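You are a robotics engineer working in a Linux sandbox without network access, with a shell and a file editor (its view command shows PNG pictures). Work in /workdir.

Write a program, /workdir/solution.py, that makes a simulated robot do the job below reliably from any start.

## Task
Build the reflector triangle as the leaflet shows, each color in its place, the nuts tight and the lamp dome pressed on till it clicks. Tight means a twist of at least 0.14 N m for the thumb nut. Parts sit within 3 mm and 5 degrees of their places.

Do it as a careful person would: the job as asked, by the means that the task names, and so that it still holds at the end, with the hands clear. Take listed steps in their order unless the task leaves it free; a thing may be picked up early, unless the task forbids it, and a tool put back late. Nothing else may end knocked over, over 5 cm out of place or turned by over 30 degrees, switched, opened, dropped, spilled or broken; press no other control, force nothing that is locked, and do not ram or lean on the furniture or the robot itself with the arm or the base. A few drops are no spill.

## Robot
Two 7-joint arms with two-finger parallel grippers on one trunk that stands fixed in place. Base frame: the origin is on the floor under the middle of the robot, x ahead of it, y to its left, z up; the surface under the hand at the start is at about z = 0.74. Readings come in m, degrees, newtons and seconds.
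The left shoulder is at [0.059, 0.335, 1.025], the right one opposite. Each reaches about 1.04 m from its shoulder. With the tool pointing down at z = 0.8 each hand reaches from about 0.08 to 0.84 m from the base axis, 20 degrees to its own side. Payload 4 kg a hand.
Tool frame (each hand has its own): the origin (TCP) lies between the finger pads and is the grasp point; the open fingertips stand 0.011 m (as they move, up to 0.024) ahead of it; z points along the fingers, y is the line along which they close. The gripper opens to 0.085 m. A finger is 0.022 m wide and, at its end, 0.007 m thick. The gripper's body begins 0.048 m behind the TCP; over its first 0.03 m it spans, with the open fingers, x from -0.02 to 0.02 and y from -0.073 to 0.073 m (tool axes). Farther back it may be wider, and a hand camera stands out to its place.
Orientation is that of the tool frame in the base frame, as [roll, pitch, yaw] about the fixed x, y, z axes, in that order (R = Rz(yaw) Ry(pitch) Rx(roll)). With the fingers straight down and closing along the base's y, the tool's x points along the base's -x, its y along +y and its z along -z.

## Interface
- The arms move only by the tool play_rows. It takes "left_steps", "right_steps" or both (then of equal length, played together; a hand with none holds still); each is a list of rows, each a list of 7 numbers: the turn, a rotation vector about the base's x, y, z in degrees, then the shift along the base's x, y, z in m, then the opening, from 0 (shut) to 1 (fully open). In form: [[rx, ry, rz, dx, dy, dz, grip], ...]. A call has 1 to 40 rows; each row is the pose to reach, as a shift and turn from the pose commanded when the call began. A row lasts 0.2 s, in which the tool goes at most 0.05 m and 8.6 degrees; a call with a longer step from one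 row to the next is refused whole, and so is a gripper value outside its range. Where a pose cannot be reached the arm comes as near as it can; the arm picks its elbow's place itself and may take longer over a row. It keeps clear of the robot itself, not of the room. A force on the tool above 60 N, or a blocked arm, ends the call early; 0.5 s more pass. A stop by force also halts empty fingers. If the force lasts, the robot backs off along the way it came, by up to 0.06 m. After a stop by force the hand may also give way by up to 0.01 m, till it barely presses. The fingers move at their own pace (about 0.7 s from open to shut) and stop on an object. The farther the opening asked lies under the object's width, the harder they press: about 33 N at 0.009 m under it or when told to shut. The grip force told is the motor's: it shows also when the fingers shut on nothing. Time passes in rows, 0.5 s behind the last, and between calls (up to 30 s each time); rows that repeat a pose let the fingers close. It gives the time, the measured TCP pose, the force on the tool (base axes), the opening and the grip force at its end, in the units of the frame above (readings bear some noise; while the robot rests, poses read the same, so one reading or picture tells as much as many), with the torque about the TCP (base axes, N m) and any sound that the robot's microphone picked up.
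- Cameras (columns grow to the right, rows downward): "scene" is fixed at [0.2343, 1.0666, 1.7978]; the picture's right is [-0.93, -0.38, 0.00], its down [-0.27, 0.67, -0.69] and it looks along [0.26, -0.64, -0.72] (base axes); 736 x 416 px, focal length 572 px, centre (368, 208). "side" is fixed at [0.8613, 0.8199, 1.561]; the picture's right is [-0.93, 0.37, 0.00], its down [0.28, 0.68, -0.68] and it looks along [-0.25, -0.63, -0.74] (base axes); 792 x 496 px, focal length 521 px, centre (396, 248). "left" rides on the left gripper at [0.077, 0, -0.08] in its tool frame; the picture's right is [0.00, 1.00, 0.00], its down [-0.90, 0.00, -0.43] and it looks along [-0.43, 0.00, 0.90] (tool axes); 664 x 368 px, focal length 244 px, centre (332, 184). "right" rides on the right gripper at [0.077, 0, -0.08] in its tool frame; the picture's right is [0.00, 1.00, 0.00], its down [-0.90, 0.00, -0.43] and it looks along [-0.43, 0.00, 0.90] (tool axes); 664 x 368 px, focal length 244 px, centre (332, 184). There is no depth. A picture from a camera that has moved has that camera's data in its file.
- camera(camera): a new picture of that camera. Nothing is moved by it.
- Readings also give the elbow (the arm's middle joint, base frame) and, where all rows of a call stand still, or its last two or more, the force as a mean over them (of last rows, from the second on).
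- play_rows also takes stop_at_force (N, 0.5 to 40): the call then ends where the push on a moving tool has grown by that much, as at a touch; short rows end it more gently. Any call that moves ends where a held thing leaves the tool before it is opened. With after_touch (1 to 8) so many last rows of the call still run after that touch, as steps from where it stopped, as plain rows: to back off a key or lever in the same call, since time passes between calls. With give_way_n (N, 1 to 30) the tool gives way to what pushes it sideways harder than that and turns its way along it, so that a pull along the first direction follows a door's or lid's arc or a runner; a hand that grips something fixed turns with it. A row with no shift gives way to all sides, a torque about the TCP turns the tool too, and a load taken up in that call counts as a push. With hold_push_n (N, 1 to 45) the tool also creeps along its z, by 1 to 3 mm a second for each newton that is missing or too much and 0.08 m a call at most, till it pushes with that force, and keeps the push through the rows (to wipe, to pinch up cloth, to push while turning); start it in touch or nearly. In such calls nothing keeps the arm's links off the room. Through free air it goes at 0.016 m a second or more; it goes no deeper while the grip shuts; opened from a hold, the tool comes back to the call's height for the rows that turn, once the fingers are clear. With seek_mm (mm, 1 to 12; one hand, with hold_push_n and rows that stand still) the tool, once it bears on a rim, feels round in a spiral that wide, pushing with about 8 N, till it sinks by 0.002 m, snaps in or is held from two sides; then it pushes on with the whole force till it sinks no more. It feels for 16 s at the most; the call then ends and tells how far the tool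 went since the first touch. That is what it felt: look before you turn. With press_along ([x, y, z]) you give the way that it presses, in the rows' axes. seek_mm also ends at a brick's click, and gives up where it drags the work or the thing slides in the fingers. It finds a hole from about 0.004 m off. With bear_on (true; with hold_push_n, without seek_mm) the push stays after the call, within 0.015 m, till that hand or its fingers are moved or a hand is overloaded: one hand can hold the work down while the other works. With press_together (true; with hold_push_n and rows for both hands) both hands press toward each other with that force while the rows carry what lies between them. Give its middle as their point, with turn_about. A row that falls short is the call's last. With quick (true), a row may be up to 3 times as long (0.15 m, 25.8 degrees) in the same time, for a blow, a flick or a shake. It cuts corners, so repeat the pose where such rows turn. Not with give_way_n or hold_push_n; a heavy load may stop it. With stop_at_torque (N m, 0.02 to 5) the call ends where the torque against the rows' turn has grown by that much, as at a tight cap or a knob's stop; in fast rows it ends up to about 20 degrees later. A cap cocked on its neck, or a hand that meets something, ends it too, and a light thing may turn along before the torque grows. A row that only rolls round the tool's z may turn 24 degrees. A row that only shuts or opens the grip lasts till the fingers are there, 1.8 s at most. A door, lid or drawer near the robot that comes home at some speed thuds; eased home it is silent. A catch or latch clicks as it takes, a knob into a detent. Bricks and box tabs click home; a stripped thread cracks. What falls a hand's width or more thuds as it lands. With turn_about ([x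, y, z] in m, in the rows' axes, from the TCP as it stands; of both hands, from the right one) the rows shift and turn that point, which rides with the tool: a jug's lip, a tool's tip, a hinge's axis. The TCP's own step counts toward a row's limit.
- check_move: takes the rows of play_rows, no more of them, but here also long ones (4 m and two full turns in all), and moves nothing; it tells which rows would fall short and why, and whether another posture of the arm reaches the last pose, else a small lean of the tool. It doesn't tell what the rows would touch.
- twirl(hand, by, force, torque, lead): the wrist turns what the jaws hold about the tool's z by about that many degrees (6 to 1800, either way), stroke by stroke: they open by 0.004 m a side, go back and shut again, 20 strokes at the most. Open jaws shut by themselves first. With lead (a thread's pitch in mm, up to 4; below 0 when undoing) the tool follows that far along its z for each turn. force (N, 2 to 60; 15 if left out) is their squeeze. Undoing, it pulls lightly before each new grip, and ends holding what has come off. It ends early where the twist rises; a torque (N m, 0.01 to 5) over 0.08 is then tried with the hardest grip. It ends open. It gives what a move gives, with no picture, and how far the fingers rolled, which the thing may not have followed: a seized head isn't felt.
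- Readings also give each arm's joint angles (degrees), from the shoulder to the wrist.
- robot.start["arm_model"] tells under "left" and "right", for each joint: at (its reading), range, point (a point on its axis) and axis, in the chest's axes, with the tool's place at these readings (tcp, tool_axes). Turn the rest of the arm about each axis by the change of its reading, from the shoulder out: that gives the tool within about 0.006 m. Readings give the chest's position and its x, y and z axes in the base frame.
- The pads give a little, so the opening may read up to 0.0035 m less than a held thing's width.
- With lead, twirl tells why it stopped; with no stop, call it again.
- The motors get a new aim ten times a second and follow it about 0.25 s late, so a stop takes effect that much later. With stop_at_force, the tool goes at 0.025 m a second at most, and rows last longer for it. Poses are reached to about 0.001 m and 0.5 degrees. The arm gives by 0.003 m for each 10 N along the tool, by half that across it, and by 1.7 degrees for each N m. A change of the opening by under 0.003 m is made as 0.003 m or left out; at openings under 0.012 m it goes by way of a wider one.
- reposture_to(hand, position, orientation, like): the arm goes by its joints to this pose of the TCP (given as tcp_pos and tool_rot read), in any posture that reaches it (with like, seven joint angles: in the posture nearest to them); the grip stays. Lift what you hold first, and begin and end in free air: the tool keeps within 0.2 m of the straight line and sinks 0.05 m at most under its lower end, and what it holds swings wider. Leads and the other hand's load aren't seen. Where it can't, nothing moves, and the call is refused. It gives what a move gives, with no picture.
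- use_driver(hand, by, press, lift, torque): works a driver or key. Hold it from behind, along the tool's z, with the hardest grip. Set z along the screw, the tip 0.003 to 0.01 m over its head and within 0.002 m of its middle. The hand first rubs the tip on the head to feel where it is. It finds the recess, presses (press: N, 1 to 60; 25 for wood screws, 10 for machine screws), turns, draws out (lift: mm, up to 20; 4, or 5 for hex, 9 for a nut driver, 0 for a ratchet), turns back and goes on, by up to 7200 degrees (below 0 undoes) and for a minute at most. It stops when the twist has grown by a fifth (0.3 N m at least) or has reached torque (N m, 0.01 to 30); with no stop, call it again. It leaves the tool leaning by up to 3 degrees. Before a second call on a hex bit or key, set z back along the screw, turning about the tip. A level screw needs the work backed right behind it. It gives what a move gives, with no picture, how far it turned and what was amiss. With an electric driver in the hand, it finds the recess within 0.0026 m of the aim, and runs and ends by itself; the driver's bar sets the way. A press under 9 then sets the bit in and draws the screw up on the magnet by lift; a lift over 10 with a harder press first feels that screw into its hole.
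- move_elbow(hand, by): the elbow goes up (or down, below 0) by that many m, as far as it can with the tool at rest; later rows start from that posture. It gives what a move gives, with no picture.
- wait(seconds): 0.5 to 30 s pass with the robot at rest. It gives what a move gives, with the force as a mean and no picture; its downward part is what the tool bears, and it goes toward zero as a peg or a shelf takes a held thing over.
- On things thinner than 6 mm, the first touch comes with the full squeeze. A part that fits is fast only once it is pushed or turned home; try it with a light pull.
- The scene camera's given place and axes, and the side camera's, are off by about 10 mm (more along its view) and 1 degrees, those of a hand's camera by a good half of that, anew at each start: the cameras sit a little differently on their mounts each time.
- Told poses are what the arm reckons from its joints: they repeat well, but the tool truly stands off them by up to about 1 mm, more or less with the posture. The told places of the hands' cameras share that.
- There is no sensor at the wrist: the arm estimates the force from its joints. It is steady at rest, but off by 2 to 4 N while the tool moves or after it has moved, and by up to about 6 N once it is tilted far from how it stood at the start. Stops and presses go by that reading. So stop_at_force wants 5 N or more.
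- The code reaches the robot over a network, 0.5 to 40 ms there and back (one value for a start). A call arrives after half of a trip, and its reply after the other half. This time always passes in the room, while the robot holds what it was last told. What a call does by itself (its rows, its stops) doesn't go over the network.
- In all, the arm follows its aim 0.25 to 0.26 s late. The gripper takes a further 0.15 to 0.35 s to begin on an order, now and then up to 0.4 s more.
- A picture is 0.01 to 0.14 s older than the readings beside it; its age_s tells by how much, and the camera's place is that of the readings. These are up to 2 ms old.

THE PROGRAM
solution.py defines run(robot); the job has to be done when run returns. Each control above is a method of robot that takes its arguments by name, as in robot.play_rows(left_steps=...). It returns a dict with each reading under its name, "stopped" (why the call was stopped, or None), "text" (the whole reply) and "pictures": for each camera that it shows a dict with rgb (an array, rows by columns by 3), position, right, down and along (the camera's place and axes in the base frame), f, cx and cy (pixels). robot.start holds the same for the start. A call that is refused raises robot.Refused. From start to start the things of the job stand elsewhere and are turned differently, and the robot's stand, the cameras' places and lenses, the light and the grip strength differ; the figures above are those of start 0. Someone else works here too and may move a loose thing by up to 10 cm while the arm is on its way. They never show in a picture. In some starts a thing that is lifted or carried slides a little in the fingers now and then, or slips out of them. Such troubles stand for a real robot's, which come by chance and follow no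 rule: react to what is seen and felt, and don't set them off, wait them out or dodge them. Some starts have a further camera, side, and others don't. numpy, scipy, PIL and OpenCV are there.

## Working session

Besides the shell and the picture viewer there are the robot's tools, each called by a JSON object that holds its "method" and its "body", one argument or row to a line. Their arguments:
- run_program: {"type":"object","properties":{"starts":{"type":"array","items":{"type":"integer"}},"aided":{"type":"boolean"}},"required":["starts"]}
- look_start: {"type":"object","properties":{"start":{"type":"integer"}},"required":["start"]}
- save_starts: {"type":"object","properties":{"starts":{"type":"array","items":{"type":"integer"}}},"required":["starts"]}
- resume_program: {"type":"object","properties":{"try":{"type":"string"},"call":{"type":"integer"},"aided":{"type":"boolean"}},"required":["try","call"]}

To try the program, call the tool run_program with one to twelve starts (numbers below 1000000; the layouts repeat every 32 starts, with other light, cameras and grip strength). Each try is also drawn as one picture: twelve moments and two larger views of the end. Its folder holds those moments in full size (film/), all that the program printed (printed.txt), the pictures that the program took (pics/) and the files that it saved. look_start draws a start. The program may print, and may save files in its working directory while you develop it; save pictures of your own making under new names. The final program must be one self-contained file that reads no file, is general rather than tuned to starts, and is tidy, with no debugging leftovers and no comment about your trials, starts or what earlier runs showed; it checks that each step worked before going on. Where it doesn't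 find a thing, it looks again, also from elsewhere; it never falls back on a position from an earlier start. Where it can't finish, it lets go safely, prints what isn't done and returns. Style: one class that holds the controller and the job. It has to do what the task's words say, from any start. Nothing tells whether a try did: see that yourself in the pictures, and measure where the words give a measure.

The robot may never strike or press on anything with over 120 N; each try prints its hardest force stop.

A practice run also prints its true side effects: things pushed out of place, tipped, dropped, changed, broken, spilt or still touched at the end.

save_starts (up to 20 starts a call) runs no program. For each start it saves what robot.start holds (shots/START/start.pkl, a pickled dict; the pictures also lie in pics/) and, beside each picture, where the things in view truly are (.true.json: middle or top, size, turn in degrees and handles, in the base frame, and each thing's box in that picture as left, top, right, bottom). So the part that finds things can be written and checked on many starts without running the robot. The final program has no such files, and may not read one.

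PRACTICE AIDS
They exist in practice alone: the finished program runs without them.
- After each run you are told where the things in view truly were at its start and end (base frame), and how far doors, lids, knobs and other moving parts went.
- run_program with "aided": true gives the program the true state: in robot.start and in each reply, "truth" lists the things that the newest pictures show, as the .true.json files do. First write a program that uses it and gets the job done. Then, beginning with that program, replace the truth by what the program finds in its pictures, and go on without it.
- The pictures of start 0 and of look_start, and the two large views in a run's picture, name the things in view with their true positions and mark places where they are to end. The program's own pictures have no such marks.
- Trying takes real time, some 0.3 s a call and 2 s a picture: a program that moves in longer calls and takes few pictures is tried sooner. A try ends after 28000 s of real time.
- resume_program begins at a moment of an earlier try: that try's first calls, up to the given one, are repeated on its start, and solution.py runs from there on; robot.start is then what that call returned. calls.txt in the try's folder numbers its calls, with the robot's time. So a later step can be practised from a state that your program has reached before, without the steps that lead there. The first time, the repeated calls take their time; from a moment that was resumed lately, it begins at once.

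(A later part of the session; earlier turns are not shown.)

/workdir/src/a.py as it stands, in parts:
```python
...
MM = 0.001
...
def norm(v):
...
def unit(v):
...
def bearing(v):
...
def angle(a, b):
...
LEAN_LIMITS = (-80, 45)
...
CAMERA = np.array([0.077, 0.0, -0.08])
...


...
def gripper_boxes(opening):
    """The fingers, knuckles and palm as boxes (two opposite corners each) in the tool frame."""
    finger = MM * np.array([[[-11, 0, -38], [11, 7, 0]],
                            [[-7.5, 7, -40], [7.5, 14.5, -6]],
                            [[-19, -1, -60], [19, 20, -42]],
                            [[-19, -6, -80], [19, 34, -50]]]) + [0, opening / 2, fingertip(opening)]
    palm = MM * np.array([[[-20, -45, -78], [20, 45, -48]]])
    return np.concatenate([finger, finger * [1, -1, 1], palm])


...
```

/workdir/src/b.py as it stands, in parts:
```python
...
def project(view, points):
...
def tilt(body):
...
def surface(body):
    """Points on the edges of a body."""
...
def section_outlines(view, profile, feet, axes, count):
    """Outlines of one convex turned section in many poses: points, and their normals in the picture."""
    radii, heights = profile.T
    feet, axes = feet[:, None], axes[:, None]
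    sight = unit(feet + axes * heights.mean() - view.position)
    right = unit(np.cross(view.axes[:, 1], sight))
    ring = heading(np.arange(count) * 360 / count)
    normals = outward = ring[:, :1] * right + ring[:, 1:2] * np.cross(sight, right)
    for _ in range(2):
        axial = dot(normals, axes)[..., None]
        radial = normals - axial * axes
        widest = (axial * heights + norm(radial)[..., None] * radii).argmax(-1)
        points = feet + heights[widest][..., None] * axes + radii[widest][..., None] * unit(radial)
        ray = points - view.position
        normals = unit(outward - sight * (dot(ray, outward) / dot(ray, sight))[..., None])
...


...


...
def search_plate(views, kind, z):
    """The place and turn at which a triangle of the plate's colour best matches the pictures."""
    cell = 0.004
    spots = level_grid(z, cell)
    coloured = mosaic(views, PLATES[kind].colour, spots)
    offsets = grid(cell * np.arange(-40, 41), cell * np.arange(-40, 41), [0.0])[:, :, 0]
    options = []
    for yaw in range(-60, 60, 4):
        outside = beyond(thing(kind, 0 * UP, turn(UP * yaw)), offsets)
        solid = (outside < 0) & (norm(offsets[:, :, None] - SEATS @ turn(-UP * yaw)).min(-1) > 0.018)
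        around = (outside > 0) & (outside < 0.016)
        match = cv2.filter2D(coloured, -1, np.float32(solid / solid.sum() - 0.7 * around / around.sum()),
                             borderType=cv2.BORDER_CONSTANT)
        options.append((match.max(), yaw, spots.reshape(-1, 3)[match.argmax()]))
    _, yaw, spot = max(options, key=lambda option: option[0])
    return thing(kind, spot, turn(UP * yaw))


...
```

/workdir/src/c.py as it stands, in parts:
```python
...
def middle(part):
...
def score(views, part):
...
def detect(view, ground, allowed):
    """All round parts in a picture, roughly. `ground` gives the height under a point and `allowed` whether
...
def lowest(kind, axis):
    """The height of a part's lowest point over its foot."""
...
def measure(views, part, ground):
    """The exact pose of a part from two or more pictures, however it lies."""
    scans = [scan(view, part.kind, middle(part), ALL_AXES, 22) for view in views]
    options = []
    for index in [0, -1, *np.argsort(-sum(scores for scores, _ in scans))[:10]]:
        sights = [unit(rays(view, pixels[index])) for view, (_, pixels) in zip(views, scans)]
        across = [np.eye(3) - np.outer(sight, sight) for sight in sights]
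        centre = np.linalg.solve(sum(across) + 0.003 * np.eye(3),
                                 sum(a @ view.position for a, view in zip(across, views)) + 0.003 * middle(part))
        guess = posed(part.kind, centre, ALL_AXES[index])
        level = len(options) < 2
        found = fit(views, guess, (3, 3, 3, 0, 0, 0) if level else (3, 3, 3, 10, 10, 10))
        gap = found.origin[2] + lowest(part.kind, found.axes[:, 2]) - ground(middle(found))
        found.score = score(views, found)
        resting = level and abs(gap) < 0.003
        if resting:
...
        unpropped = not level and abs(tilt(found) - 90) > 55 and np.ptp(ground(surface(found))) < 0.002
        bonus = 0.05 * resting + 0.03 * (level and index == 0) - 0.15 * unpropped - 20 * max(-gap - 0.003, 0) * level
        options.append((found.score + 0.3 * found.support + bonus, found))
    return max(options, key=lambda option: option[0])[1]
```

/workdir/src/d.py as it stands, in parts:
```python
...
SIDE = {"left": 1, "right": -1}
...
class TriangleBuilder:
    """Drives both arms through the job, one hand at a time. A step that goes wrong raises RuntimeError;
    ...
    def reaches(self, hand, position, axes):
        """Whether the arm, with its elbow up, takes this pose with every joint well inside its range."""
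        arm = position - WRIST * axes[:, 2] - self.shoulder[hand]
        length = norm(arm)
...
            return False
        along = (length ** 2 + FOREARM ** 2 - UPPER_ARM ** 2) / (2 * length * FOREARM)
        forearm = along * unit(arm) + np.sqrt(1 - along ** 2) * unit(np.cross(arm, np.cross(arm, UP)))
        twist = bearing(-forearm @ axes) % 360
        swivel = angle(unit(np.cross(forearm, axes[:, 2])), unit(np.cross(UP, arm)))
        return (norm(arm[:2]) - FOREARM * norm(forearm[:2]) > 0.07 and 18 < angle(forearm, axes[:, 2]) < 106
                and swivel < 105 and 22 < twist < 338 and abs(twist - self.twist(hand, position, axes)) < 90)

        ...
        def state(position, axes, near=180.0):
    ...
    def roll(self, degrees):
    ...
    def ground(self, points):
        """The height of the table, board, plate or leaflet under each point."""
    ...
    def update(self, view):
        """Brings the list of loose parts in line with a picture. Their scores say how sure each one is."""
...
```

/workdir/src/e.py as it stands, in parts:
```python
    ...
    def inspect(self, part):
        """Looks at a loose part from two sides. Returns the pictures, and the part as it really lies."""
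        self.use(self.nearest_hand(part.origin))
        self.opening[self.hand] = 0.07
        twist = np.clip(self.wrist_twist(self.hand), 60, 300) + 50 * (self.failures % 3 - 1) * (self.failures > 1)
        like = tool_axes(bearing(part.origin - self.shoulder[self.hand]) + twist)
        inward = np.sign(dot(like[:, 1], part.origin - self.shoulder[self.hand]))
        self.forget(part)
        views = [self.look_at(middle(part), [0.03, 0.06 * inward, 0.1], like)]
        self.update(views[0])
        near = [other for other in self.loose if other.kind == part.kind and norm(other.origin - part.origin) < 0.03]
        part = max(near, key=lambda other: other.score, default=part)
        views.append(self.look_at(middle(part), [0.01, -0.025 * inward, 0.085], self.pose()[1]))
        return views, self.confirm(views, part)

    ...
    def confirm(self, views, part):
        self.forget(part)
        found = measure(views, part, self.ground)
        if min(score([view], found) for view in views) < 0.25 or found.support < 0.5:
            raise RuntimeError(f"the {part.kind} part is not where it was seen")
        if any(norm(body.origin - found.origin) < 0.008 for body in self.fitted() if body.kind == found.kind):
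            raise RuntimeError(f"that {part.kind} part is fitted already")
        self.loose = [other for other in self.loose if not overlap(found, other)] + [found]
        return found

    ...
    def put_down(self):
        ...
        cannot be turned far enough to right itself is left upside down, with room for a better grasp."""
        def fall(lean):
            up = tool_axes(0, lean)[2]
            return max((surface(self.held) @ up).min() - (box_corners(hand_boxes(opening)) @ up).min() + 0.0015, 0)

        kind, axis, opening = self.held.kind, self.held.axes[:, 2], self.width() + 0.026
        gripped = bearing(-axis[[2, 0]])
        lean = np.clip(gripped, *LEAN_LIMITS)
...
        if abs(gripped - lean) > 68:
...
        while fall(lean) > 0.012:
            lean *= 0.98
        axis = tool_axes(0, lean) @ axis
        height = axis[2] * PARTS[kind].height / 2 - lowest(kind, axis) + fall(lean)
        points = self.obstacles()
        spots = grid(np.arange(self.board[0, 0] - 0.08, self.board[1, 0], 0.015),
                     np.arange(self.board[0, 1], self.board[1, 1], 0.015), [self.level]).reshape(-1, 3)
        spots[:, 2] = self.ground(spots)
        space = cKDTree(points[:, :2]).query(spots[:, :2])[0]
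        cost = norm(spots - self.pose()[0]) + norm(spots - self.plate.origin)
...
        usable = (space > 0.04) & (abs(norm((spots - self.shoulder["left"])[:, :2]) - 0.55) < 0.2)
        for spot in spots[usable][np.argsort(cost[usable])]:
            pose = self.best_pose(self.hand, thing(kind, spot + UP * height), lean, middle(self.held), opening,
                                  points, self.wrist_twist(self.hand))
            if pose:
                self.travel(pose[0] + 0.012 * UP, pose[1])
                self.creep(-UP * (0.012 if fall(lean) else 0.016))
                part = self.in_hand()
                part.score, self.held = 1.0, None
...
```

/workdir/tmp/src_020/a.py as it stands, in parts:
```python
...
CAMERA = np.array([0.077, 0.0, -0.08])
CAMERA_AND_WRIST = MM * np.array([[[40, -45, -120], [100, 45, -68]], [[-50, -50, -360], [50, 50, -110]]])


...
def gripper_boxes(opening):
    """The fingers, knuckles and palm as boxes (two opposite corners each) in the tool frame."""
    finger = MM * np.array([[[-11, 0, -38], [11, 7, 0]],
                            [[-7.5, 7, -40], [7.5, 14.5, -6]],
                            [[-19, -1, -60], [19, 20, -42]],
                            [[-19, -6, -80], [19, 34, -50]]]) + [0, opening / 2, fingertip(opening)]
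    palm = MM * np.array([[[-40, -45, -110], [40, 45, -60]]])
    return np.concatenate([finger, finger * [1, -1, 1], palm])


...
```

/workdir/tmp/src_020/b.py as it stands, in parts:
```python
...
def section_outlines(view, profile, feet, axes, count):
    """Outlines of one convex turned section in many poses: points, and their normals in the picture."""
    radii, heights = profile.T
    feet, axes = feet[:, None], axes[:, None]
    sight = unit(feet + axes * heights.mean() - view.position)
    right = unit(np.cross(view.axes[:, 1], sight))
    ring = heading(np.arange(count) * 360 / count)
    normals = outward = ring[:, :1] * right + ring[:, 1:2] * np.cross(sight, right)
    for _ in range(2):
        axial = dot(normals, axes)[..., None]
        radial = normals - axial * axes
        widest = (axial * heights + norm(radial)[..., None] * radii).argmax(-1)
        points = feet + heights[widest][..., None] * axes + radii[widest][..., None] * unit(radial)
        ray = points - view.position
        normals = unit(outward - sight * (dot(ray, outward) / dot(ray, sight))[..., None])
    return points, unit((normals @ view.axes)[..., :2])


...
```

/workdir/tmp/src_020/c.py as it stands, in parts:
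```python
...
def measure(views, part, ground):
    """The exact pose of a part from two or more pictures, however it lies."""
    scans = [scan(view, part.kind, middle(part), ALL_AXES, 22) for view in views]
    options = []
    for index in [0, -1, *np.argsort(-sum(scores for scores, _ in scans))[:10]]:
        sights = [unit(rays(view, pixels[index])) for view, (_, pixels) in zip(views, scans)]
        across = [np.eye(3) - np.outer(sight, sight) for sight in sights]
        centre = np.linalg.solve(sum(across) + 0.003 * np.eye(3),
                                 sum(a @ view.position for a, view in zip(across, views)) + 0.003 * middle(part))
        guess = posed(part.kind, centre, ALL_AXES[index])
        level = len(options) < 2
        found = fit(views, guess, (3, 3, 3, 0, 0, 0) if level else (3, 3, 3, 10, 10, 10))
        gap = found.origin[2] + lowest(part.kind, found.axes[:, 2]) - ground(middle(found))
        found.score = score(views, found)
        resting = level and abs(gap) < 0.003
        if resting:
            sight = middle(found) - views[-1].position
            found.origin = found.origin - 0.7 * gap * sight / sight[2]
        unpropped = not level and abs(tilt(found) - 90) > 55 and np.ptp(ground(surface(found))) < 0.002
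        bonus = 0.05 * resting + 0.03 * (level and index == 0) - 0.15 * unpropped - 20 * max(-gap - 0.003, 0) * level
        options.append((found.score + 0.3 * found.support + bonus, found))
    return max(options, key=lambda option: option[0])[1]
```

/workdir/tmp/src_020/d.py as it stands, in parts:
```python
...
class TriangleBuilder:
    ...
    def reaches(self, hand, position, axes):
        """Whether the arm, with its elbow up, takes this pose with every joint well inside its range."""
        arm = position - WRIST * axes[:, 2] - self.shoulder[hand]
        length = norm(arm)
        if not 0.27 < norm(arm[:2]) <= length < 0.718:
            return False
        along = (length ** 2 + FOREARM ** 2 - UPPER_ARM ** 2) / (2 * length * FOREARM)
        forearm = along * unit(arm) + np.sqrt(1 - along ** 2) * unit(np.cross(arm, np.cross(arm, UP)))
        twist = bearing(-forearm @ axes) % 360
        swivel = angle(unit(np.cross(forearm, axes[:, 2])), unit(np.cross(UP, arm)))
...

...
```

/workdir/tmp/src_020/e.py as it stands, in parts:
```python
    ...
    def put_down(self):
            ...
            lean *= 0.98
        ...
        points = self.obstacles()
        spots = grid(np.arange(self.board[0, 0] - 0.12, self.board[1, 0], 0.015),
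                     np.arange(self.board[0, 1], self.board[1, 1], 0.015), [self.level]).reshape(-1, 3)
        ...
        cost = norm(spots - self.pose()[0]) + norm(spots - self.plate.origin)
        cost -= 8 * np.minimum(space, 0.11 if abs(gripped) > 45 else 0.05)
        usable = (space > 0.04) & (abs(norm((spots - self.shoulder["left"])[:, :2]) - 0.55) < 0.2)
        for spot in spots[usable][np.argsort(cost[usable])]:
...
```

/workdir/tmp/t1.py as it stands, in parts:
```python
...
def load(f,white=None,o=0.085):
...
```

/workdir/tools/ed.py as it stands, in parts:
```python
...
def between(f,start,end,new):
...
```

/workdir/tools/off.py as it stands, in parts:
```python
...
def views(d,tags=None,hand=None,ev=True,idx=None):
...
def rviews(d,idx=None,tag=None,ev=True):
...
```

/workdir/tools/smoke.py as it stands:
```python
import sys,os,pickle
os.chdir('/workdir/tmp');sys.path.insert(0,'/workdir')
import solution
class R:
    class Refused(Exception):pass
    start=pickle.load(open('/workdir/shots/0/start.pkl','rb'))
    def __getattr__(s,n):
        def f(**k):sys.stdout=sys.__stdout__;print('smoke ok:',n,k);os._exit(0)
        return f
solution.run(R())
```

View /workdir/tmp/m.png

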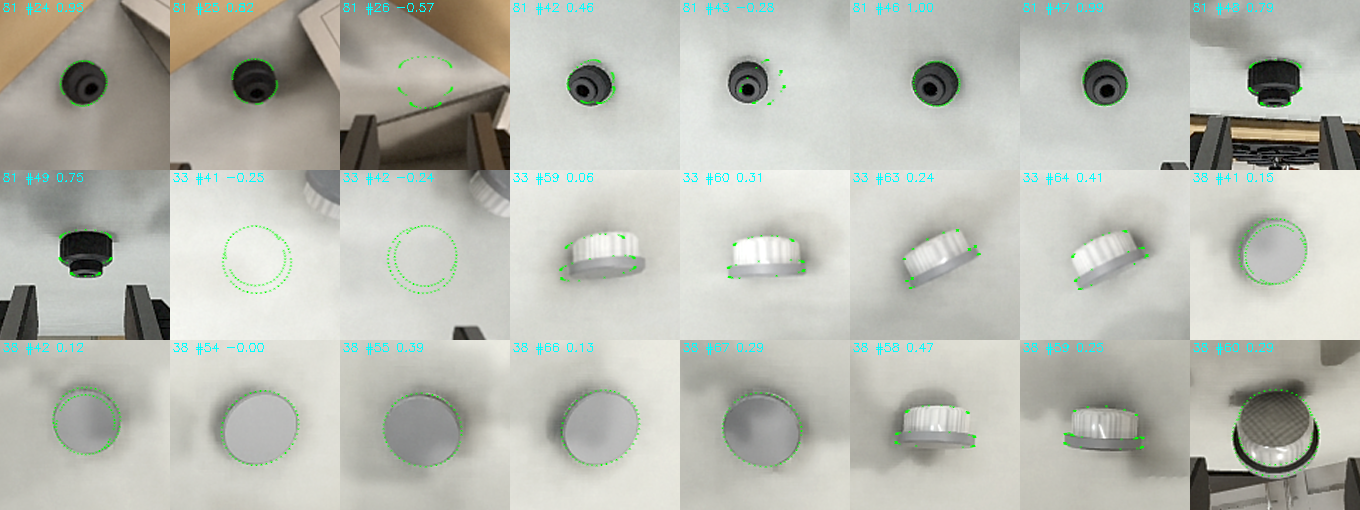

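```bash
cd /workdir && cp -r src tmp/src_020 && cat > tmp/e4.py <<'E'
import sys;sys.path.insert(0,'tools');from ed import *
rep('a','''CAMERA_AND_WRIST = MM * np.array([[[40, -45, -120], [100, 45, -68]], [[-50, -50, -360], [50, 50, -110]]])
''','''CAMERA_AND_WRIST = MM * np.array([[[40, -45, -120], [100, 45, -68]], [[-34, -45, -105], [40, 45, -78]],
                                  [[-40, -45, -140], [40, 45, -105]], [[-48, -48, -360], [48, 48, -140]]])
''','[[[-40, -45, -110], [40, 45, -60]]]','[[[-20, -45, -78], [20, 45, -48]]]')
rep('b','''    return points, unit((normals @ view.axes)[..., :2])
''','''    return evenly(view, points)


def evenly(view, corners):
    """Evenly spaced points round closed polygons, and their normals in the picture."""
    pixels, count = project(view, corners), corners.shape[1]
    sides = np.roll(pixels, -1, 1) - pixels
    ends = np.cumsum(norm(sides), 1)
    marks = ends[:, -1:] * (np.arange(count) + 0.5) / count
    side = np.arange(len(corners))[:, None], (ends[:, None, :-1] < marks[..., None]).sum(-1)
    rest = ((ends[side] - marks) / (norm(sides[side]) + 1e-9))[..., None]
    return rest * corners[side] + (1 - rest) * np.roll(corners, -1, 1)[side], unit(sides[side])[..., ::-1] * [1, -1]
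''')
rep('c','''            sight = middle(found) - views[-1].position
            found.origin = found.origin - 0.7 * gap * sight / sight[2]
''','''            sight = unit(middle(found) - views[-1].position)
            found.origin = found.origin - 0.9 * gap * sight * sight[2]
''')
rep('d','''        if not 0.27 < norm(arm[:2]) <= length < 0.718:''','''        if not 0.27 < norm(arm[:2]) <= length < 0.718 or SIDE[hand] * bearing(arm) < -68:''','< 112','< 106')
rep('e','''        if abs(gripped - lean) > 68:
            lean = np.clip(gripped - 180 * np.sign(gripped), *LEAN_LIMITS)
''','''        enough = 0.05 if abs(gripped) < 40 else 0.07
        if abs(gripped - lean) > 68:
            lean, enough = np.clip(gripped - 180 * np.sign(gripped), *LEAN_LIMITS), 0.11
''','self.board[0, 0] - 0.12,','self.board[0, 0] - 0.08,','''        cost -= 8 * np.minimum(space, 0.11 if abs(gripped) > 45 else 0.05)
''','''        cost += 0.3 * (spots[:, 2] < self.board[0, 2]) - 8 * np.minimum(space, enough)
''')
E
python3 tmp/e4.py; cat > tmp/s9.py <<'E'
exec(open('/workdir/tools/off.py').read());exec(open('src/d.py').read()+open('src/e.py').read())
for d in sys.argv[1:]:
    D=pickle.load(open(d+'/rec.pkl','rb'));R=D['rec'];ok=[]
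    for i,r in enumerate(R):
        for c,a,old in r.get('fits',[]):
            if c!='measure':continue
            j=i
            while not('inspect' in R[j]['tag'] and not R[j].get('fits')):j-=1
            V,_=rviews(d,idx=range(j,i+1));b=TriangleBuilder(SimpleNamespace(start=pickle.load(open('shots/0/start.pkl','rb'))));vars(b).update(vars(state(D,r['clock']-8)))
            old=SimpleNamespace(**old);n=measure(V,SimpleNamespace(**a),b.ground);ss=[round(float(score([v],n)),2) for v in V]
            if min(ss)<0.45 or angle(n.axes[:,2],old.axes[:,2])>3 or norm(n.origin-old.origin)>0.0008:
                print(d[-2:],i,n.kind,f'old t{tilt(old):.0f} {old.score:.2f}/{old.support:.2f} new t{tilt(n):.0f} {n.score:.2f}/{n.support:.2f}',ss,((middle(n)-middle(old))*1e3).round(1))
            else:ok.append([n.score-old.score,n.support-old.support])
    print(d,len(ok),np.mean(ok,0))
E
python3 tmp/s9.py runs/020_start81 runs/020_start33 > tmp/o1.txt & python3 tmp/s9.py runs/020_start38 runs/018_start64 > tmp/o2.txt; wait; cat tmp/o1.txt tmp/o2.txt
```

```text
81 26 nut old t117 0.06/0.59 new t136 0.09/0.45 [0.27, 0.15, -0.14] [1.4 0.3 0.3]
81 43 nut old t115 0.09/0.68 new t132 0.14/0.61 [0.53, -0.26] [-1.5  0.8  2.5]
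81 48 nut old t180 0.92/0.99 new t180 0.87/0.94 [0.97, 0.92, 0.7] [-2.8 -0.9  0.7]
81 49 nut old t180 0.87/0.98 new t180 0.84/0.90 [0.96, 0.96, 0.73, 0.76] [ 0.1 -3.7  0.8]
81 54 nut old t180 0.91/0.98 new t180 0.91/0.94 [0.99, 0.95, 0.75] [ 1.2 -3.5  0.9]
81 59 nut old t180 0.92/0.99 new t180 0.90/0.93 [0.95, 0.95, 0.74] [-2.  -2.5  0.8]
81 60 nut old t180 0.88/0.97 new t180 0.86/0.90 [0.97, 0.94, 0.75, 0.76] [ 0.  -4.2  1. ]
81 65 nut old t180 0.91/0.99 new t180 0.90/0.91 [0.99, 0.95, 0.77] [-1.3 -3.2  0.8]
81 66 nut old t180 0.89/0.98 new t180 0.87/0.90 [0.9, 0.95, 0.69, 0.76] [ 0.1 -3.8  0.9]
81 71 nut old t180 0.91/0.99 new t180 0.91/0.91 [1.0, 1.0, 0.73] [ 1.4 -3.8  0.9]
81 76 nut old t180 0.91/0.99 new t180 0.89/0.91 [0.98, 0.95, 0.78] [-2.7 -2.1  0.8]
81 77 nut old t180 0.89/0.97 new t180 0.85/0.91 [0.92, 0.98, 0.77, 0.73] [-0.7 -3.4  0.8]
81 82 nut old t180 0.92/0.99 new t180 0.90/0.95 [0.93, 0.98, 0.78] [-1.7 -3.1  0.8]
runs/020_start81 14 [-0.0049 -0.0036]
33 40 white old t0 0.50/0.88 new t0 0.50/0.87 [0.44, 0.51] [-0.   0.   0.1]
33 42 white old t43 -0.25/0.16 new t0 -0.26/0.09 [-0.27, -0.26] [-0.8 -5.6 15.2]
33 60 white old t114 0.19/0.64 new t93 0.11/0.69 [0.04, 0.17] [-0.3  1.1 -2.1]
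33 64 white old t112 0.33/0.77 new t113 0.45/0.82 [0.4, 0.49] [-0.2 -0.1  1.1]
33 78 white old t137 -0.08/0.58 new t137 -0.03/0.52 [0.04, -0.1] [3.6 0.  2.1]
33 83 white old t111 0.44/0.88 new t112 0.47/0.88 [0.44, 0.45, 0.51] [ 0.1  0.  -0. ]
33 86 white old t0 0.60/0.93 new t0 0.51/0.91 [0.58, 0.48, 0.39] [0.1 0.  0.1]
runs/020_start33 13 [-0.0109 -0.0049]
38 31 nut old t53 0.64/0.91 new t48 0.66/0.88 [0.73, 0.7, 0.53] [-0.  -0.1 -0.3]
38 42 white old t0 0.14/0.64 new t180 0.23/0.84 [0.01, 0.42] [ -0.1  -0.4 -12.3]
38 51 white old t0 0.50/0.91 new t0 0.50/0.89 [0.51, 0.33] [-0.1 -0.  -0.2]
38 55 white old t180 0.19/0.88 new t180 0.18/0.84 [0.04, 0.38] [0. 0. 0.]
38 59 white old t111 0.36/0.88 new t113 0.35/0.81 [0.43, 0.27] [-0.  -0.4  0.7]
38 60 white old t111 0.32/0.88 new t113 0.33/0.83 [0.44, 0.29, 0.24] [-0. -0.  0.]
38 63 white old t0 0.54/0.90 new t0 0.53/0.90 [0.62, 0.48, 0.39] [0.  0.1 0.1]
38 67 white old t180 0.19/0.79 new t180 0.26/0.79 [0.19, 0.32] [0.  0.  0.1]
38 71 white old t88 -0.24/0.20 new t133 -0.25/0.21 [-0.26, -0.25] [-0.1 17.3 22.9]
38 85 white old t20 0.23/0.66 new t0 0.16/0.63 [0.19, 0.13] [ 0.9  1.4 -0.6]
38 89 white old t14 0.24/0.73 new t0 0.15/0.54 [0.15, 0.16] [ 1.5  1.4 -2.4]
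38 93 white old t141 0.12/0.72 new t176 0.21/0.86 [0.29, 0.13] [-0.6  3.2 -3.5]
38 107 white old t180 0.17/0.88 new t180 0.10/0.88 [-0.01, 0.23] [0.1 0.1 0. ]
runs/020_start38 9 [-0.0018 -0.0127]
64 31 white old t6 -0.06/0.60 new t0 -0.05/0.55 [0.29, 0.11, -0.54] [ 1.3  0.6 -2.7]
64 40 white old t0 0.49/0.93 new t0 0.48/0.91 [0.41, 0.51] [-0.   0.  -0.1]
64 41 white old t0 0.47/0.95 new t0 0.48/0.91 [0.42, 0.48, 0.52] [-0.1 -0.1  0.1]
64 52 red old t0 0.56/0.88 new t4 0.63/0.87 [0.69, 0.64, 0.57] [0.  0.2 0. ]
64 149 dome old t13 0.87/0.90 new t0 0.85/0.90 [0.77, 0.92, 0.83] [-0.1  0.9  1. ]
64 151 dome old t12 0.83/0.88 new t0 0.81/0.85 [0.81, 0.92, 0.78, 0.68, 0.86] [-1.   0.7  0.9]
runs/018_start64 42 [ 0.0011 -0.0011]
```

```bash
cd /workdir && cat > tmp/s10.py <<'E'
exec(open('/workdir/tools/off.py').read());exec(open('src/d.py').read()+open('src/e.py').read())
for d,i in (('81',42),('33',59),('38',84),('38',88)):
    V,D=rviews('runs/020_start'+d,idx=[i,i+1]);b=TriangleBuilder(SimpleNamespace(start=pickle.load(open('shots/0/start.pkl','rb'))));vars(b).update(vars(state(D,V[0].clock-5)))
    a=V[1].fits[0][1];print('guess',middle(a),tilt(a),a.score,[project(v,middle(a)) for v in V])
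    for v in V:print([(p.kind,middle(p),round(tilt(p)),round(float(p.score),2)) for p in detect(v,b.ground,lambda x:x[...,0]>0.25) if norm(middle(p)-middle(a))<.06])
E
python3 tmp/s10.py
```

```text
guess [ 0.3247 -0.0246  0.7611] 72.40005019183675 1.0 [array([252.0739, 140.1277]), array([365.3295, 171.7517])]
[('nut', array([ 0.337 , -0.0484,  0.7479]), 0, 0.95)]
[('nut', array([ 0.3363, -0.0506,  0.7479]), 0, 0.95)]
guess [0.2756 0.0306 0.7489] 39.99995610886433 0.30357355 [array([409.8659, 139.2659]), array([295.7431, 170.6696])]
[('white', array([0.2943, 0.0344, 0.7489]), 115, 0.26)]
[]
guess [0.3312 0.0467 0.7489] 157.99999999936546 0.33912408 [array([243.4621, 138.2103]), array([363.2896, 172.7741])]
[]
[]
guess [0.3297 0.0531 0.7489] 115.00002384624126 0.45035046 [array([244.5748, 138.7026]), array([362.6811, 174.3633])]
[]
[('white', array([0.3311, 0.0554, 0.7489]), 135, 0.39)]
```

```bash
cd /workdir && cat > tmp/e5.py <<'E'
import sys;sys.path.insert(0,'tools');from ed import *
between('c','        gap = found.origin[2]','        options.append','''        under = ground(surface(found))
        gap = found.origin[2] + lowest(part.kind, found.axes[:, 2]) - (ground(middle(found)) if level else under.min())
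        found.score = score(views, found) - 20 * max(-gap - 0.003, 0)
        resting = level and abs(gap) < 0.003
        if resting:
            sight = unit(middle(found) - views[-1].position)
            found.origin = found.origin - 0.9 * gap * sight * sight[2]
        unpropped = not level and abs(tilt(found) - 90) > 55 and np.ptp(under) < 0.002
        bonus = 0.05 * resting + 0.03 * (level and index == 0) - 0.15 * unpropped
''')
rep('e','norm(other.origin - part.origin) < 0.03]','norm(middle(other) - middle(part)) < 0.04]',
'''        if min(score([view], found) for view in views) < 0.25 or found.support < 0.5:''',
'''        scores = [score([view], found) for view in views]
        if found.score + found.support < 0.92 or scores[-1] < 0.15 or np.ptp(scores) > 0.55:''')
E
python3 tmp/e5.py; CAP=4200 python3 tools/build.py dev none 10; python3 -u tools/smoke.py
```

```text
smoke ok: reposture_to {'hand': 'left', 'position': [0.478666, 0.33502360000000003, 1.0248], 'orientation': [180, 0, -100], 'like': [0, 20, 0, 90, 0, 70, 100]}
```

{"method": "run_program", "body": {
  "starts": [81,98,99,100,101,103]
}}

```text
start 81: the program ran to its end; ended at 1439 s after 989 calls; force stops 0; side effects: none; picture: runs/021_start81/film.png
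truly, at the start (base frame, m): back plate middle [0.606, 0.07, 0.764], turned -90.0 degrees; white round reflector middle [0.572, -0.169, 0.758], turned -90.0 degrees; red round reflector middle [0.502, -0.102, 0.758], turned -90.0 degrees; yellow round reflector middle [0.654, -0.355, 0.754], turned 49.0 degrees; red round reflector middle [0.576, -0.414, 0.749], turned -72.0 degrees; white round reflector middle [0.487, -0.405, 0.749], turned -64.0 degrees; red round reflector middle [0.766, -0.29, 0.758], turned -165.0 degrees; yellow round reflector middle [0.502, -0.169, 0.758], turned -90.0 degrees; red round reflector middle [0.594, -0.098, 0.758], turned -121.0 degrees; white round reflector middle [0.656, -0.098, 0.758], turned 17.0 degrees; red round reflector middle [0.502, -0.236, 0.758], turned -90.0 degrees; yellow round reflector middle [0.572, -0.236, 0.758], turned -90.0 degrees; red round reflector middle [0.746, -0.36, 0.749], turned -30.0 degrees; flasher unit middle [0.712, 0.205, 0.758], turned -90.0 degrees; orange face plate middle [0.511, 0.379, 0.765], turned 10.0 degrees; thumb nut middle [0.717, -0.14, 0.757], turned -90.0 degrees
truly, at the end (base frame, m): back plate middle [0.604, 0.081, 0.764], turned -89.0 degrees; white round reflector middle [0.516, 0.18, 0.763], turned -61.0 degrees; red round reflector middle [0.519, 0.03, 0.763], turned -79.0 degrees; yellow round reflector middle [0.518, 0.079, 0.763], turned 94.0 degrees; red round reflector middle [0.648, 0.057, 0.763], turned -32.0 degrees; white round reflector middle [0.519, -0.021, 0.763], turned -24.0 degrees; red round reflector middle [0.562, 0.006, 0.763], turned -132.0 degrees; yellow round reflector middle [0.603, 0.131, 0.763], turned -89.0 degrees; red round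 reflector middle [0.559, 0.156, 0.763], turned -99.0 degrees; white round reflector middle [0.691, 0.083, 0.763], turned 28.0 degrees; red round reflector middle [0.517, 0.13, 0.763], turned -29.0 degrees; yellow round reflector middle [0.605, 0.031, 0.763], turned -50.0 degrees; red round reflector middle [0.647, 0.107, 0.763], turned -28.0 degrees; flasher unit middle [0.575, 0.081, 0.763], turned -109.0 degrees; orange face plate middle [0.56, 0.106, 0.768], turned 31.0 degrees; thumb nut middle [0.552, 0.039, 0.771], turned -50.0 degrees
filled 17 fast 3 clock 1439.3 real 4459 ['315s the right arm stopped: stopped in row 5 (right hand): the held thing left the tool; t', '614s the nut part is not where it was seen', '974s a nut does not get tight', '1347s a nut does not get tight']

start 98: the program ran to its end; ended at 1129 s after 805 calls; force stops 0; side effects: none; picture: runs/021_start98/film.png
truly, at the start (base frame, m): back plate middle [0.656, 0.17, 0.764], turned -90.0 degrees; white round reflector middle [0.622, -0.069, 0.758], turned -90.0 degrees; red round reflector middle [0.552, -0.002, 0.758], turned -90.0 degrees; yellow round reflector middle [0.71, -0.14, 0.758], turned -86.0 degrees; red round reflector middle [0.591, -0.299, 0.749], turned -62.0 degrees; white round reflector middle [0.501, -0.16, 0.758], turned -175.0 degrees; red round reflector middle [0.692, -0.069, 0.758], turned -90.0 degrees; yellow round reflector middle [0.552, -0.069, 0.758], turned -90.0 degrees; red round reflector middle [0.622, -0.002, 0.758], turned -90.0 degrees; white round reflector middle [0.692, -0.002, 0.758], turned -90.0 degrees; red round reflector middle [0.552, -0.136, 0.758], turned -90.0 degrees; yellow round reflector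 middle [0.622, -0.136, 0.758], turned -90.0 degrees; red round reflector middle [0.829, -0.233, 0.754], turned -19.0 degrees; flasher unit middle [0.734, 0.391, 0.758], turned 95.0 degrees; orange face plate middle [0.558, 0.439, 0.764], turned 180.0 degrees; thumb nut middle [0.802, -0.02, 0.757], turned -174.0 degrees
truly, at the end (base frame, m): back plate middle [0.659, 0.173, 0.764], turned -89.0 degrees; white round reflector middle [0.573, 0.071, 0.763], turned -80.0 degrees; red round reflector middle [0.615, 0.247, 0.763], turned -49.0 degrees; yellow round reflector middle [0.66, 0.123, 0.763], turned -115.0 degrees; red round reflector middle [0.703, 0.148, 0.763], turned -90.0 degrees; white round reflector middle [0.746, 0.174, 0.763], turned -144.0 degrees; red round reflector middle [0.572, 0.222, 0.763], turned -69.0 degrees; yellow round reflector middle [0.659, 0.223, 0.763], turned -39.0 degrees; red round reflector middle [0.618, 0.097, 0.763], turned -60.0 degrees; white round reflector middle [0.571, 0.271, 0.763], turned -68.0 degrees; red round reflector middle [0.574, 0.121, 0.763], turned -79.0 degrees; yellow round reflector middle [0.573, 0.172, 0.763], turned -89.0 degrees; red round reflector middle [0.702, 0.198, 0.763], turned 51.0 degrees; flasher unit middle [0.631, 0.172, 0.763], turned 76.0 degrees; orange face plate middle [0.616, 0.147, 0.768], turned 151.0 degrees; thumb nut middle [0.678, 0.173, 0.771], turned 161.0 degrees
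filled 18 fast 4 clock 1128.8 real 3536 []

start 99: the program ran to its end; ended at 1177 s after 893 calls; force stops 0; side effects: none; picture: runs/021_start99/film.png
truly, at the start (base frame, m): back plate middle [0.606, 0.27, 0.764], turned -90.0 degrees; white round reflector middle [0.572, 0.031, 0.758], turned -90.0 degrees; red round reflector middle [0.502, 0.098, 0.758], turned -90.0 degrees; yellow round reflector middle [0.771, -0.147, 0.755], turned 146.0 degrees; red round reflector middle [0.572, -0.192, 0.749], turned 130.0 degrees; white round reflector middle [0.43, -0.129, 0.753], turned -115.0 degrees; red round reflector middle [0.65, -0.129, 0.758], turned -60.0 degrees; yellow round reflector middle [0.502, 0.031, 0.758], turned -90.0 degrees; red round reflector middle [0.572, 0.098, 0.758], turned -90.0 degrees; white round reflector middle [0.642, 0.098, 0.758], turned -90.0 degrees; red round reflector middle [0.347, -0.046, 0.749], turned 27.0 degrees; yellow round reflector middle [0.56, -0.038, 0.758], turned -164.0 degrees; red round reflector middle [0.631, -0.044, 0.758], turned -24.0 degrees; flasher unit middle [0.712, 0.405, 0.758], turned -90.0 degrees; orange face plate middle [0.487, 0.547, 0.762], turned 90.0 degrees; thumb nut middle [0.735, 0.068, 0.757], turned 44.0 degrees
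truly, at the end (base frame, m): back plate middle [0.606, 0.277, 0.764], turned -89.0 degrees; white round reflector middle [0.518, 0.374, 0.763], turned -48.0 degrees; red round reflector middle [0.649, 0.302, 0.763], turned -49.0 degrees; yellow round reflector middle [0.607, 0.227, 0.763], turned -76.0 degrees; red round reflector middle [0.565, 0.2, 0.763], turned 152.0 degrees; white round reflector middle [0.692, 0.279, 0.763], turned -73.0 degrees; red round reflector middle [0.521, 0.225, 0.763], turned -9.0 degrees; yellow round reflector middle [0.605, 0.327, 0.763], turned -48.0 degrees; red round reflector middle [0.561, 0.35, 0.763], turned -98.0 degrees; white round reflector middle [0.522, 0.174, 0.763], turned -89.0 degrees; red round reflector middle [0.65, 0.253, 0.763], turned 64.0 degrees; yellow round reflector middle [0.52, 0.275, 0.763], turned -134.0 degrees; red round reflector middle [0.518, 0.324, 0.763], turned -11.0 degrees; flasher unit middle [0.577, 0.276, 0.763], turned -98.0 degrees; orange face plate middle [0.562, 0.3, 0.768], turned 32.0 degrees; thumb nut middle [0.555, 0.234, 0.771], turned 15.0 degrees
filled 18 fast 4 clock 1176.7 real 3070 ['388s the left arm stopped: stopped in row 4 (left hand): the held thing left the tool; the', '517s the yellow part is not where it was seen', '710s the nut part does not go in']

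start 100: the program ran to its end; ended at 1220 s after 935 calls; force stops 0; side effects: none; picture: runs/021_start100/film.png
truly, at the start (base frame, m): back plate middle [0.606, 0.17, 0.764], turned -90.0 degrees; white round reflector middle [0.572, -0.069, 0.758], turned -90.0 degrees; red round reflector middle [0.502, -0.002, 0.758], turned -90.0 degrees; yellow round reflector middle [0.786, -0.079, 0.749], turned 88.0 degrees; red round reflector middle [0.348, -0.185, 0.749], turned -102.0 degrees; white round reflector middle [0.523, -0.341, 0.749], turned -14.0 degrees; red round reflector middle [0.632, -0.068, 0.758], turned 145.0 degrees; yellow round reflector middle [0.502, -0.069, 0.758], turned -90.0 degrees; red round reflector middle [0.572, -0.002, 0.758], turned -90.0 degrees; white round reflector middle [0.642, -0.002, 0.758], turned -90.0 degrees; red round reflector middle [0.502, -0.136, 0.758], turned -90.0 degrees; yellow round reflector middle [0.572, -0.136, 0.758], turned -90.0 degrees; red round reflector middle [0.648, -0.13, 0.758], turned -126.0 degrees; flasher unit middle [0.712, 0.305, 0.758], turned -90.0 degrees; orange face plate middle [0.449, 0.456, 0.759], turned 78.0 degrees; thumb nut middle [0.725, -0.059, 0.757], turned 112.0 degrees
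truly, at the end (base frame, m): back plate middle [0.616, 0.17, 0.764], turned -90.0 degrees; white round reflector middle [0.703, 0.17, 0.763], turned -71.0 degrees; red round reflector middle [0.573, 0.095, 0.763], turned -50.0 degrees; yellow round reflector middle [0.616, 0.121, 0.763], turned 79.0 degrees; red round reflector middle [0.66, 0.145, 0.763], turned -62.0 degrees; white round reflector middle [0.528, 0.071, 0.763], turned 26.0 degrees; red round reflector middle [0.53, 0.221, 0.763], turned 155.0 degrees; yellow round reflector middle [0.617, 0.22, 0.763], turned -30.0 degrees; red round reflector middle [0.574, 0.245, 0.763], turned -100.0 degrees; white round reflector middle [0.53, 0.271, 0.763], turned -69.0 degrees; red round reflector middle [0.66, 0.195, 0.763], turned -50.0 degrees; yellow round reflector middle [0.53, 0.171, 0.763], turned -70.0 degrees; red round reflector middle [0.529, 0.121, 0.763], turned -77.0 degrees; flasher unit middle [0.588, 0.171, 0.763], turned -100.0 degrees; orange face plate middle [0.573, 0.196, 0.768], turned 29.0 degrees; thumb nut middle [0.564, 0.212, 0.771], turned 43.0 degrees
filled 18 fast 4 clock 1219.9 real 4056 ['1020s the dome did not click', '1045s the dome did not click', '1069s the dome did not click', '1094s the dome did not click', '1121s the dome did not click', '1147s the dome did not click', '1173s the dome did not click', '1199s the dome did not click']

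start 101: the program ran to its end; ended at 614 s after 473 calls; force stops 0; side effects: none; picture: runs/021_start101/film.png
truly, at the start (base frame, m): back plate middle [0.656, 0.22, 0.764], turned -90.0 degrees; white round reflector middle [0.622, -0.019, 0.758], turned -90.0 degrees; red round reflector middle [0.552, 0.048, 0.758], turned -90.0 degrees; yellow round reflector middle [0.704, -0.178, 0.758], turned 169.0 degrees; red round reflector middle [0.626, -0.197, 0.755], turned 8.0 degrees; white round reflector middle [0.459, -0.22, 0.749], turned 99.0 degrees; red round reflector middle [0.823, -0.1, 0.756], turned 81.0 degrees; yellow round reflector middle [0.552, -0.019, 0.758], turned -90.0 degrees; red round reflector middle [0.622, 0.048, 0.758], turned -90.0 degrees; white round reflector middle [0.692, 0.048, 0.758], turned -90.0 degrees; red round reflector middle [0.552, -0.086, 0.758], turned -90.0 degrees; yellow round reflector middle [0.622, -0.086, 0.758], turned -90.0 degrees; red round reflector middle [0.707, -0.028, 0.758], turned -9.0 degrees; flasher unit middle [0.792, 0.428, 0.758], turned 95.0 degrees; orange face plate middle [0.597, 0.534, 0.765], turned -19.0 degrees; thumb nut middle [0.741, 0.027, 0.757], turned 0.0 degrees
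truly, at the end (base frame, m): back plate middle [0.656, 0.22, 0.764], turned -90.0 degrees; white round reflector middle [0.569, 0.32, 0.763], turned -60.0 degrees; red round reflector middle [0.57, 0.17, 0.763], turned -90.0 degrees; yellow round reflector middle [0.704, -0.178, 0.758], turned 169.0 degrees; red round reflector middle [0.7, 0.245, 0.763], turned 37.0 degrees; white round reflector middle [0.743, 0.22, 0.763], turned 139.0 degrees; red round reflector middle [0.824, -0.1, 0.756], turned 81.0 degrees; yellow round reflector middle [0.552, -0.019, 0.758], turned -90.0 degrees; red round reflector middle [0.613, 0.295, 0.763], turned -50.0 degrees; white round reflector middle [0.57, 0.12, 0.763], turned -90.0 degrees; red round reflector middle [0.613, 0.146, 0.763], turned -40.0 degrees; yellow round reflector middle [0.622, -0.086, 0.758], turned -90.0 degrees; red round reflector middle [0.57, 0.27, 0.763], turned 31.0 degrees; flasher unit middle [0.792, 0.428, 0.758], turned 95.0 degrees; orange face plate middle [0.597, 0.534, 0.765], turned -19.0 degrees; thumb nut middle [0.741, 0.027, 0.757], turned 0.0 degrees
filled 8 fast 0 clock 614.3 real 988 ['402s there is no room to grasp the red part', '423s there is no room to grasp the red part', '443s there is no room to grasp the red part', '464s there is no room to grasp the red part', '482s there is no room to grasp the red part', '501s there is no room to grasp the red part', '520s there is no room to grasp the red part', '538s there is no room to grasp the red part', '558s there is no room to grasp the red part', '578s there is no room to grasp the red part', '598s there is no room to grasp the red part']

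start 103: the program ran to its end; ended at 579 s after 452 calls; force stops 0; side effects: none; picture: runs/021_start103/film.png
truly, at the start (base frame, m): back plate middle [0.656, 0.07, 0.764], turned -90.0 degrees; white round reflector middle [0.622, -0.169, 0.758], turned -90.0 degrees; red round reflector middle [0.552, -0.102, 0.758], turned -90.0 degrees; yellow round reflector middle [0.723, -0.22, 0.758], turned -6.0 degrees; red round reflector middle [0.602, -0.386, 0.749], turned -156.0 degrees; white round reflector middle [0.482, -0.405, 0.749], turned 76.0 degrees; red round reflector middle [0.692, -0.169, 0.758], turned -90.0 degrees; yellow round reflector middle [0.552, -0.169, 0.758], turned -90.0 degrees; red round reflector middle [0.634, -0.11, 0.758], turned 7.0 degrees; white round reflector middle [0.692, -0.102, 0.758], turned -90.0 degrees; red round reflector middle [0.552, -0.236, 0.758], turned -90.0 degrees; yellow round reflector middle [0.622, -0.236, 0.758], turned -90.0 degrees; red round reflector middle [0.823, -0.197, 0.756], turned -157.0 degrees; flasher unit middle [0.762, 0.205, 0.758], turned -90.0 degrees; orange face plate middle [0.656, 0.34, 0.765], turned -90.0 degrees; thumb nut middle [0.748, -0.142, 0.757], turned -44.0 degrees
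truly, at the end (base frame, m): back plate middle [0.656, 0.07, 0.764], turned -90.0 degrees; white round reflector middle [0.742, 0.071, 0.763], turned -70.0 degrees; red round reflector middle [0.569, 0.02, 0.763], turned -80.0 degrees; yellow round reflector middle [0.723, -0.22, 0.758], turned -6.0 degrees; red round reflector middle [0.699, 0.045, 0.763], turned 174.0 degrees; white round reflector middle [0.57, -0.031, 0.763], turned 116.0 degrees; red round reflector middle [0.612, -0.005, 0.763], turned -50.0 degrees; yellow round reflector middle [0.552, -0.169, 0.758], turned -90.0 degrees; red round reflector middle [0.569, 0.119, 0.763], turned 27.0 degrees; white round reflector middle [0.569, 0.169, 0.763], turned -70.0 degrees; red round reflector middle [0.613, 0.145, 0.763], turned -99.0 degrees; yellow round reflector middle [0.622, -0.236, 0.758], turned -90.0 degrees; red round reflector middle [0.824, -0.197, 0.756], turned -157.0 degrees; flasher unit middle [0.762, 0.205, 0.758], turned -90.0 degrees; orange face plate middle [0.656, 0.34, 0.765], turned -90.0 degrees; thumb nut middle [0.748, -0.142, 0.757], turned -44.0 degrees
filled 8 fast 0 clock 578.5 real 967 ['351s there is no room to grasp the red part', '400s there is no room to grasp the red part', '417s there is no room to grasp the red part', '436s there is no room to grasp the red part', '454s there is no room to grasp the red part', '472s there is no room to grasp the red part', '490s there is no room to grasp the red part', '509s there is no room to grasp the red part', '527s there is no room to grasp the red part', '545s there is no room to grasp the red part', '564s there is no room to grasp the red part']
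```

```bash
cd /workdir; for s in 81 98 99 100; do echo == $s; python3 tools/brief.py runs/021_start$s 545 2000 | cut -c1-420; done
```

```text
== 81
560 face: p
592 nut: #100(797,-177,756 t180 .93/1.00) [r lean142 tw38 stage] #101(786,-166,766 t134 .16/0.46) !nut part is not where it was seen.
627 nut: #105(718,-140,749 t0 .92/1.00) [r lean0 tw123 direct] #106(718,-140,749 t0 .91/0.99) CHECK[-0.1,-0.5,0.3] p p
660 nut: #110(630,-294,749 t0 .89/0.99) [r lean0 tw186 direct] #111(631,-294,749 t0 .89/0.99) CHECK[0.3,-1.0,1.1] p p
692 nut: #115(790,-250,756 t180 .94/1.00) [r lean142 tw333 stage] #116(789,-250,756 t180 .89/0.92) touch:put_down
721 nut: #118(613,-92,762 t89 .65/0.81) [r lean44 tw88 stage] #119(614,-91,760 t89 .65/0.84) [r lean44 tw87 stage] #120(614,-91,759 t88 .65/0.78)
760 nut: #122(619,-85,750 t0 .95/1.00) [l lean0 tw87 direct] #123(619,-85,750 t0 .94/1.00) CHECK[0.2,-0.1,-0.1] p
794 dome: touch:steady 172:7 172:8 172:-3 172:6 172:3 172:3 172:3 172:-10 172:3 172:3 172:10 20:5 172:26 20:4 45:-4 45:11 20:6 45:4 45:3 45:20 20:10 !t does not get tight.
998 dome: touch:steady 172:5 172:-12 172:12 20:14
1059 dome: 172:9 20:-8 172:0 172:3 172:-5 172:10 20:4 172:2 172:3 172:-13 172:-15 172:-2 172:4 45:-2 45:-6 45:0 45:4 45:0 45:-3 45:13 20:11
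1204 dome: 172:16 20:10 20:1 172:9 20:-5 172:0 172:6 172:11 20:4 172:4 172:-4 172:-4 172:2 45:0 45:1 45:4 45:13 20:-1 45:3 45:-1 45:8 !t does not get tight.
1372 dome: touch:steady 172:8 172:23 20:20
1424 dome:
== 98
564 nut: #98(758,-232,749 t0 .95/1.00) [r lean10 tw242 direct] #99(758,-232,749 t0 .91/1.00) CHECK[-0.6,0.2,-0.1] p p
601 nut: #103(699,-256,740 t0 .85/1.00) [r lean20 tw264 direct] #104(699,-257,740 t0 .87/1.00) CHECK[0.2,0.6,0.1] p
628 nut: #108(803,-20,749 t0 .98/1.00) [r lean20 tw197 direct] #109(804,-20,749 t0 .91/1.00) CHECK[0.4,0.3,-0.1] p
657 dome: touch:steady 172:-4 172:-1 172:-4 172:-16 172:2 172:4 172:4 172:3 172:5 172:-4 172:-6 172:8 20:0 45:1 45:24 20:32
801 dome: 172:4 172:1 172:6 172:-2 172:1 172:-4 172:2 172:0 172:7 172:9 20:2 172:6 172:1 45:-3 45:22 20:27
936 dome: 172:0 172:5 172:6 172:13 20:-1 172:3 172:5 172:-6 172:2 172:-2 172:-4 172:2 172:15 20:-2 45:6 45:21 20:40
1066 dome: #117(768,46,749 t0 .83/0.88) [l lean10 tw152 direct] #118(768,47,749 t0 .83/0.85) CHECK[-0.4,-0.6,-0.3] p p p
1113 : touch:press_dome HEARD : snap 
1126 :
== 99
562 flasher: #94(712,407,749 t0 .69/1.00) [l lean0 tw74 direct] #95(712,408,749 t0 .73/1.00) CHECK[-2.8,0.2,2.6] p
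594 face: p
629 nut: #104(690,14,748 t0 .90/0.99) [l lean0 tw157 direct] #105(690,14,748 t0 .87/0.97) CHECK[-2.7,-0.7,0.1] p p p p p p p p p p p p p p p p p p p p p p p p !nut part does not go in.
725 nut: #110(624,401,748 t0 .96/1.00) [l lean0 tw123 direct] #111(625,401,748 t0 .94/1.00) CHECK[-0.7,-0.1,0.1] p
751 nut: #115(736,70,748 t0 .97/1.00) [l lean10 tw121 direct] #116(736,70,748 t0 .97/1.00) CHECK[-0.1,0.3,0.2] p
777 nut: #120(785,-12,740 t0 .95/1.00) [l lean20 tw216 direct] #121(785,-11,740 t0 .79/0.97) CHECK[0.3,-1.4,0.4] p p
818 dome: touch:steady 172:-8 172:11 20:7 172:13 20:13
884 dome: 172:7 172:2 172:-3 172:7 172:-4 172:-2 172:4 172:5 172:1 172:3 172:-3 172:-2 172:2 45:25 20:29
1005 dome: 172:5 172:-1 172:2 172:-2 172:-8 172:8 172:5 172:0 172:8 172:0 172:-1 172:-1 172:19 20:26
1126 dome: #129(717,147,749 t0 .81/0.85) [l lean0 tw76 direct] #130(717,146,749 t0 .75/0.84) CHECK[0.5,0.4,-1.2] p
1166 : touch:press_dome HEARD : snap 
1175 :
== 100
545 nut: #100(734,-102,749 t0 .94/0.99) [r lean0 tw291 direct] #101(734,-102,749 t0 .95/0.99) CHECK[-0.7,-0.6,0.1] p
577 nut: #105(687,-208,749 t0 .97/1.00) [r lean10 tw299 direct] #106(687,-208,749 t0 .98/1.00) CHECK[-0.7,-0.4,0.2] p p
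604 dome: touch:steady 172:1 172:5 172:-9 172:-6 172:1 172:-5 172:3 172:10 20:12
700 dome: 172:2 172:-1 172:1 172:0 172:2 172:4 172:4 172:-5 172:0 172:0 172:1 172:-1 172:26 20:22
818 dome: 172:-3 172:2 172:15 20:-1 172:5 172:-1 172:0 172:6 172:10 20:-2 172:-4 172:2 172:-5 45:-5 45:-3 45:-3 45:-6 45:7 45:9 20:29
960 dome: #114(717,45,749 t0 .83/0.85) [l lean10 tw104 direct] #115(717,45,749 t0 .87/0.83) CHECK[-2.7,-0.2,2.2] p
1003 : touch:press_dome !dome did not click.
1028 : touch:press_dome !dome did not click.
1053 : touch:press_dome !dome did not click.
1078 : touch:press_dome !dome did not click.
1104 : touch:press_dome !dome did not click.
1130 : touch:press_dome !dome did not click.
1156 : touch:press_dome !dome did not click.
1182 : touch:press_dome !dome did not click.
1207 : touch:press_dome HEARD : snap 
1217 :
```

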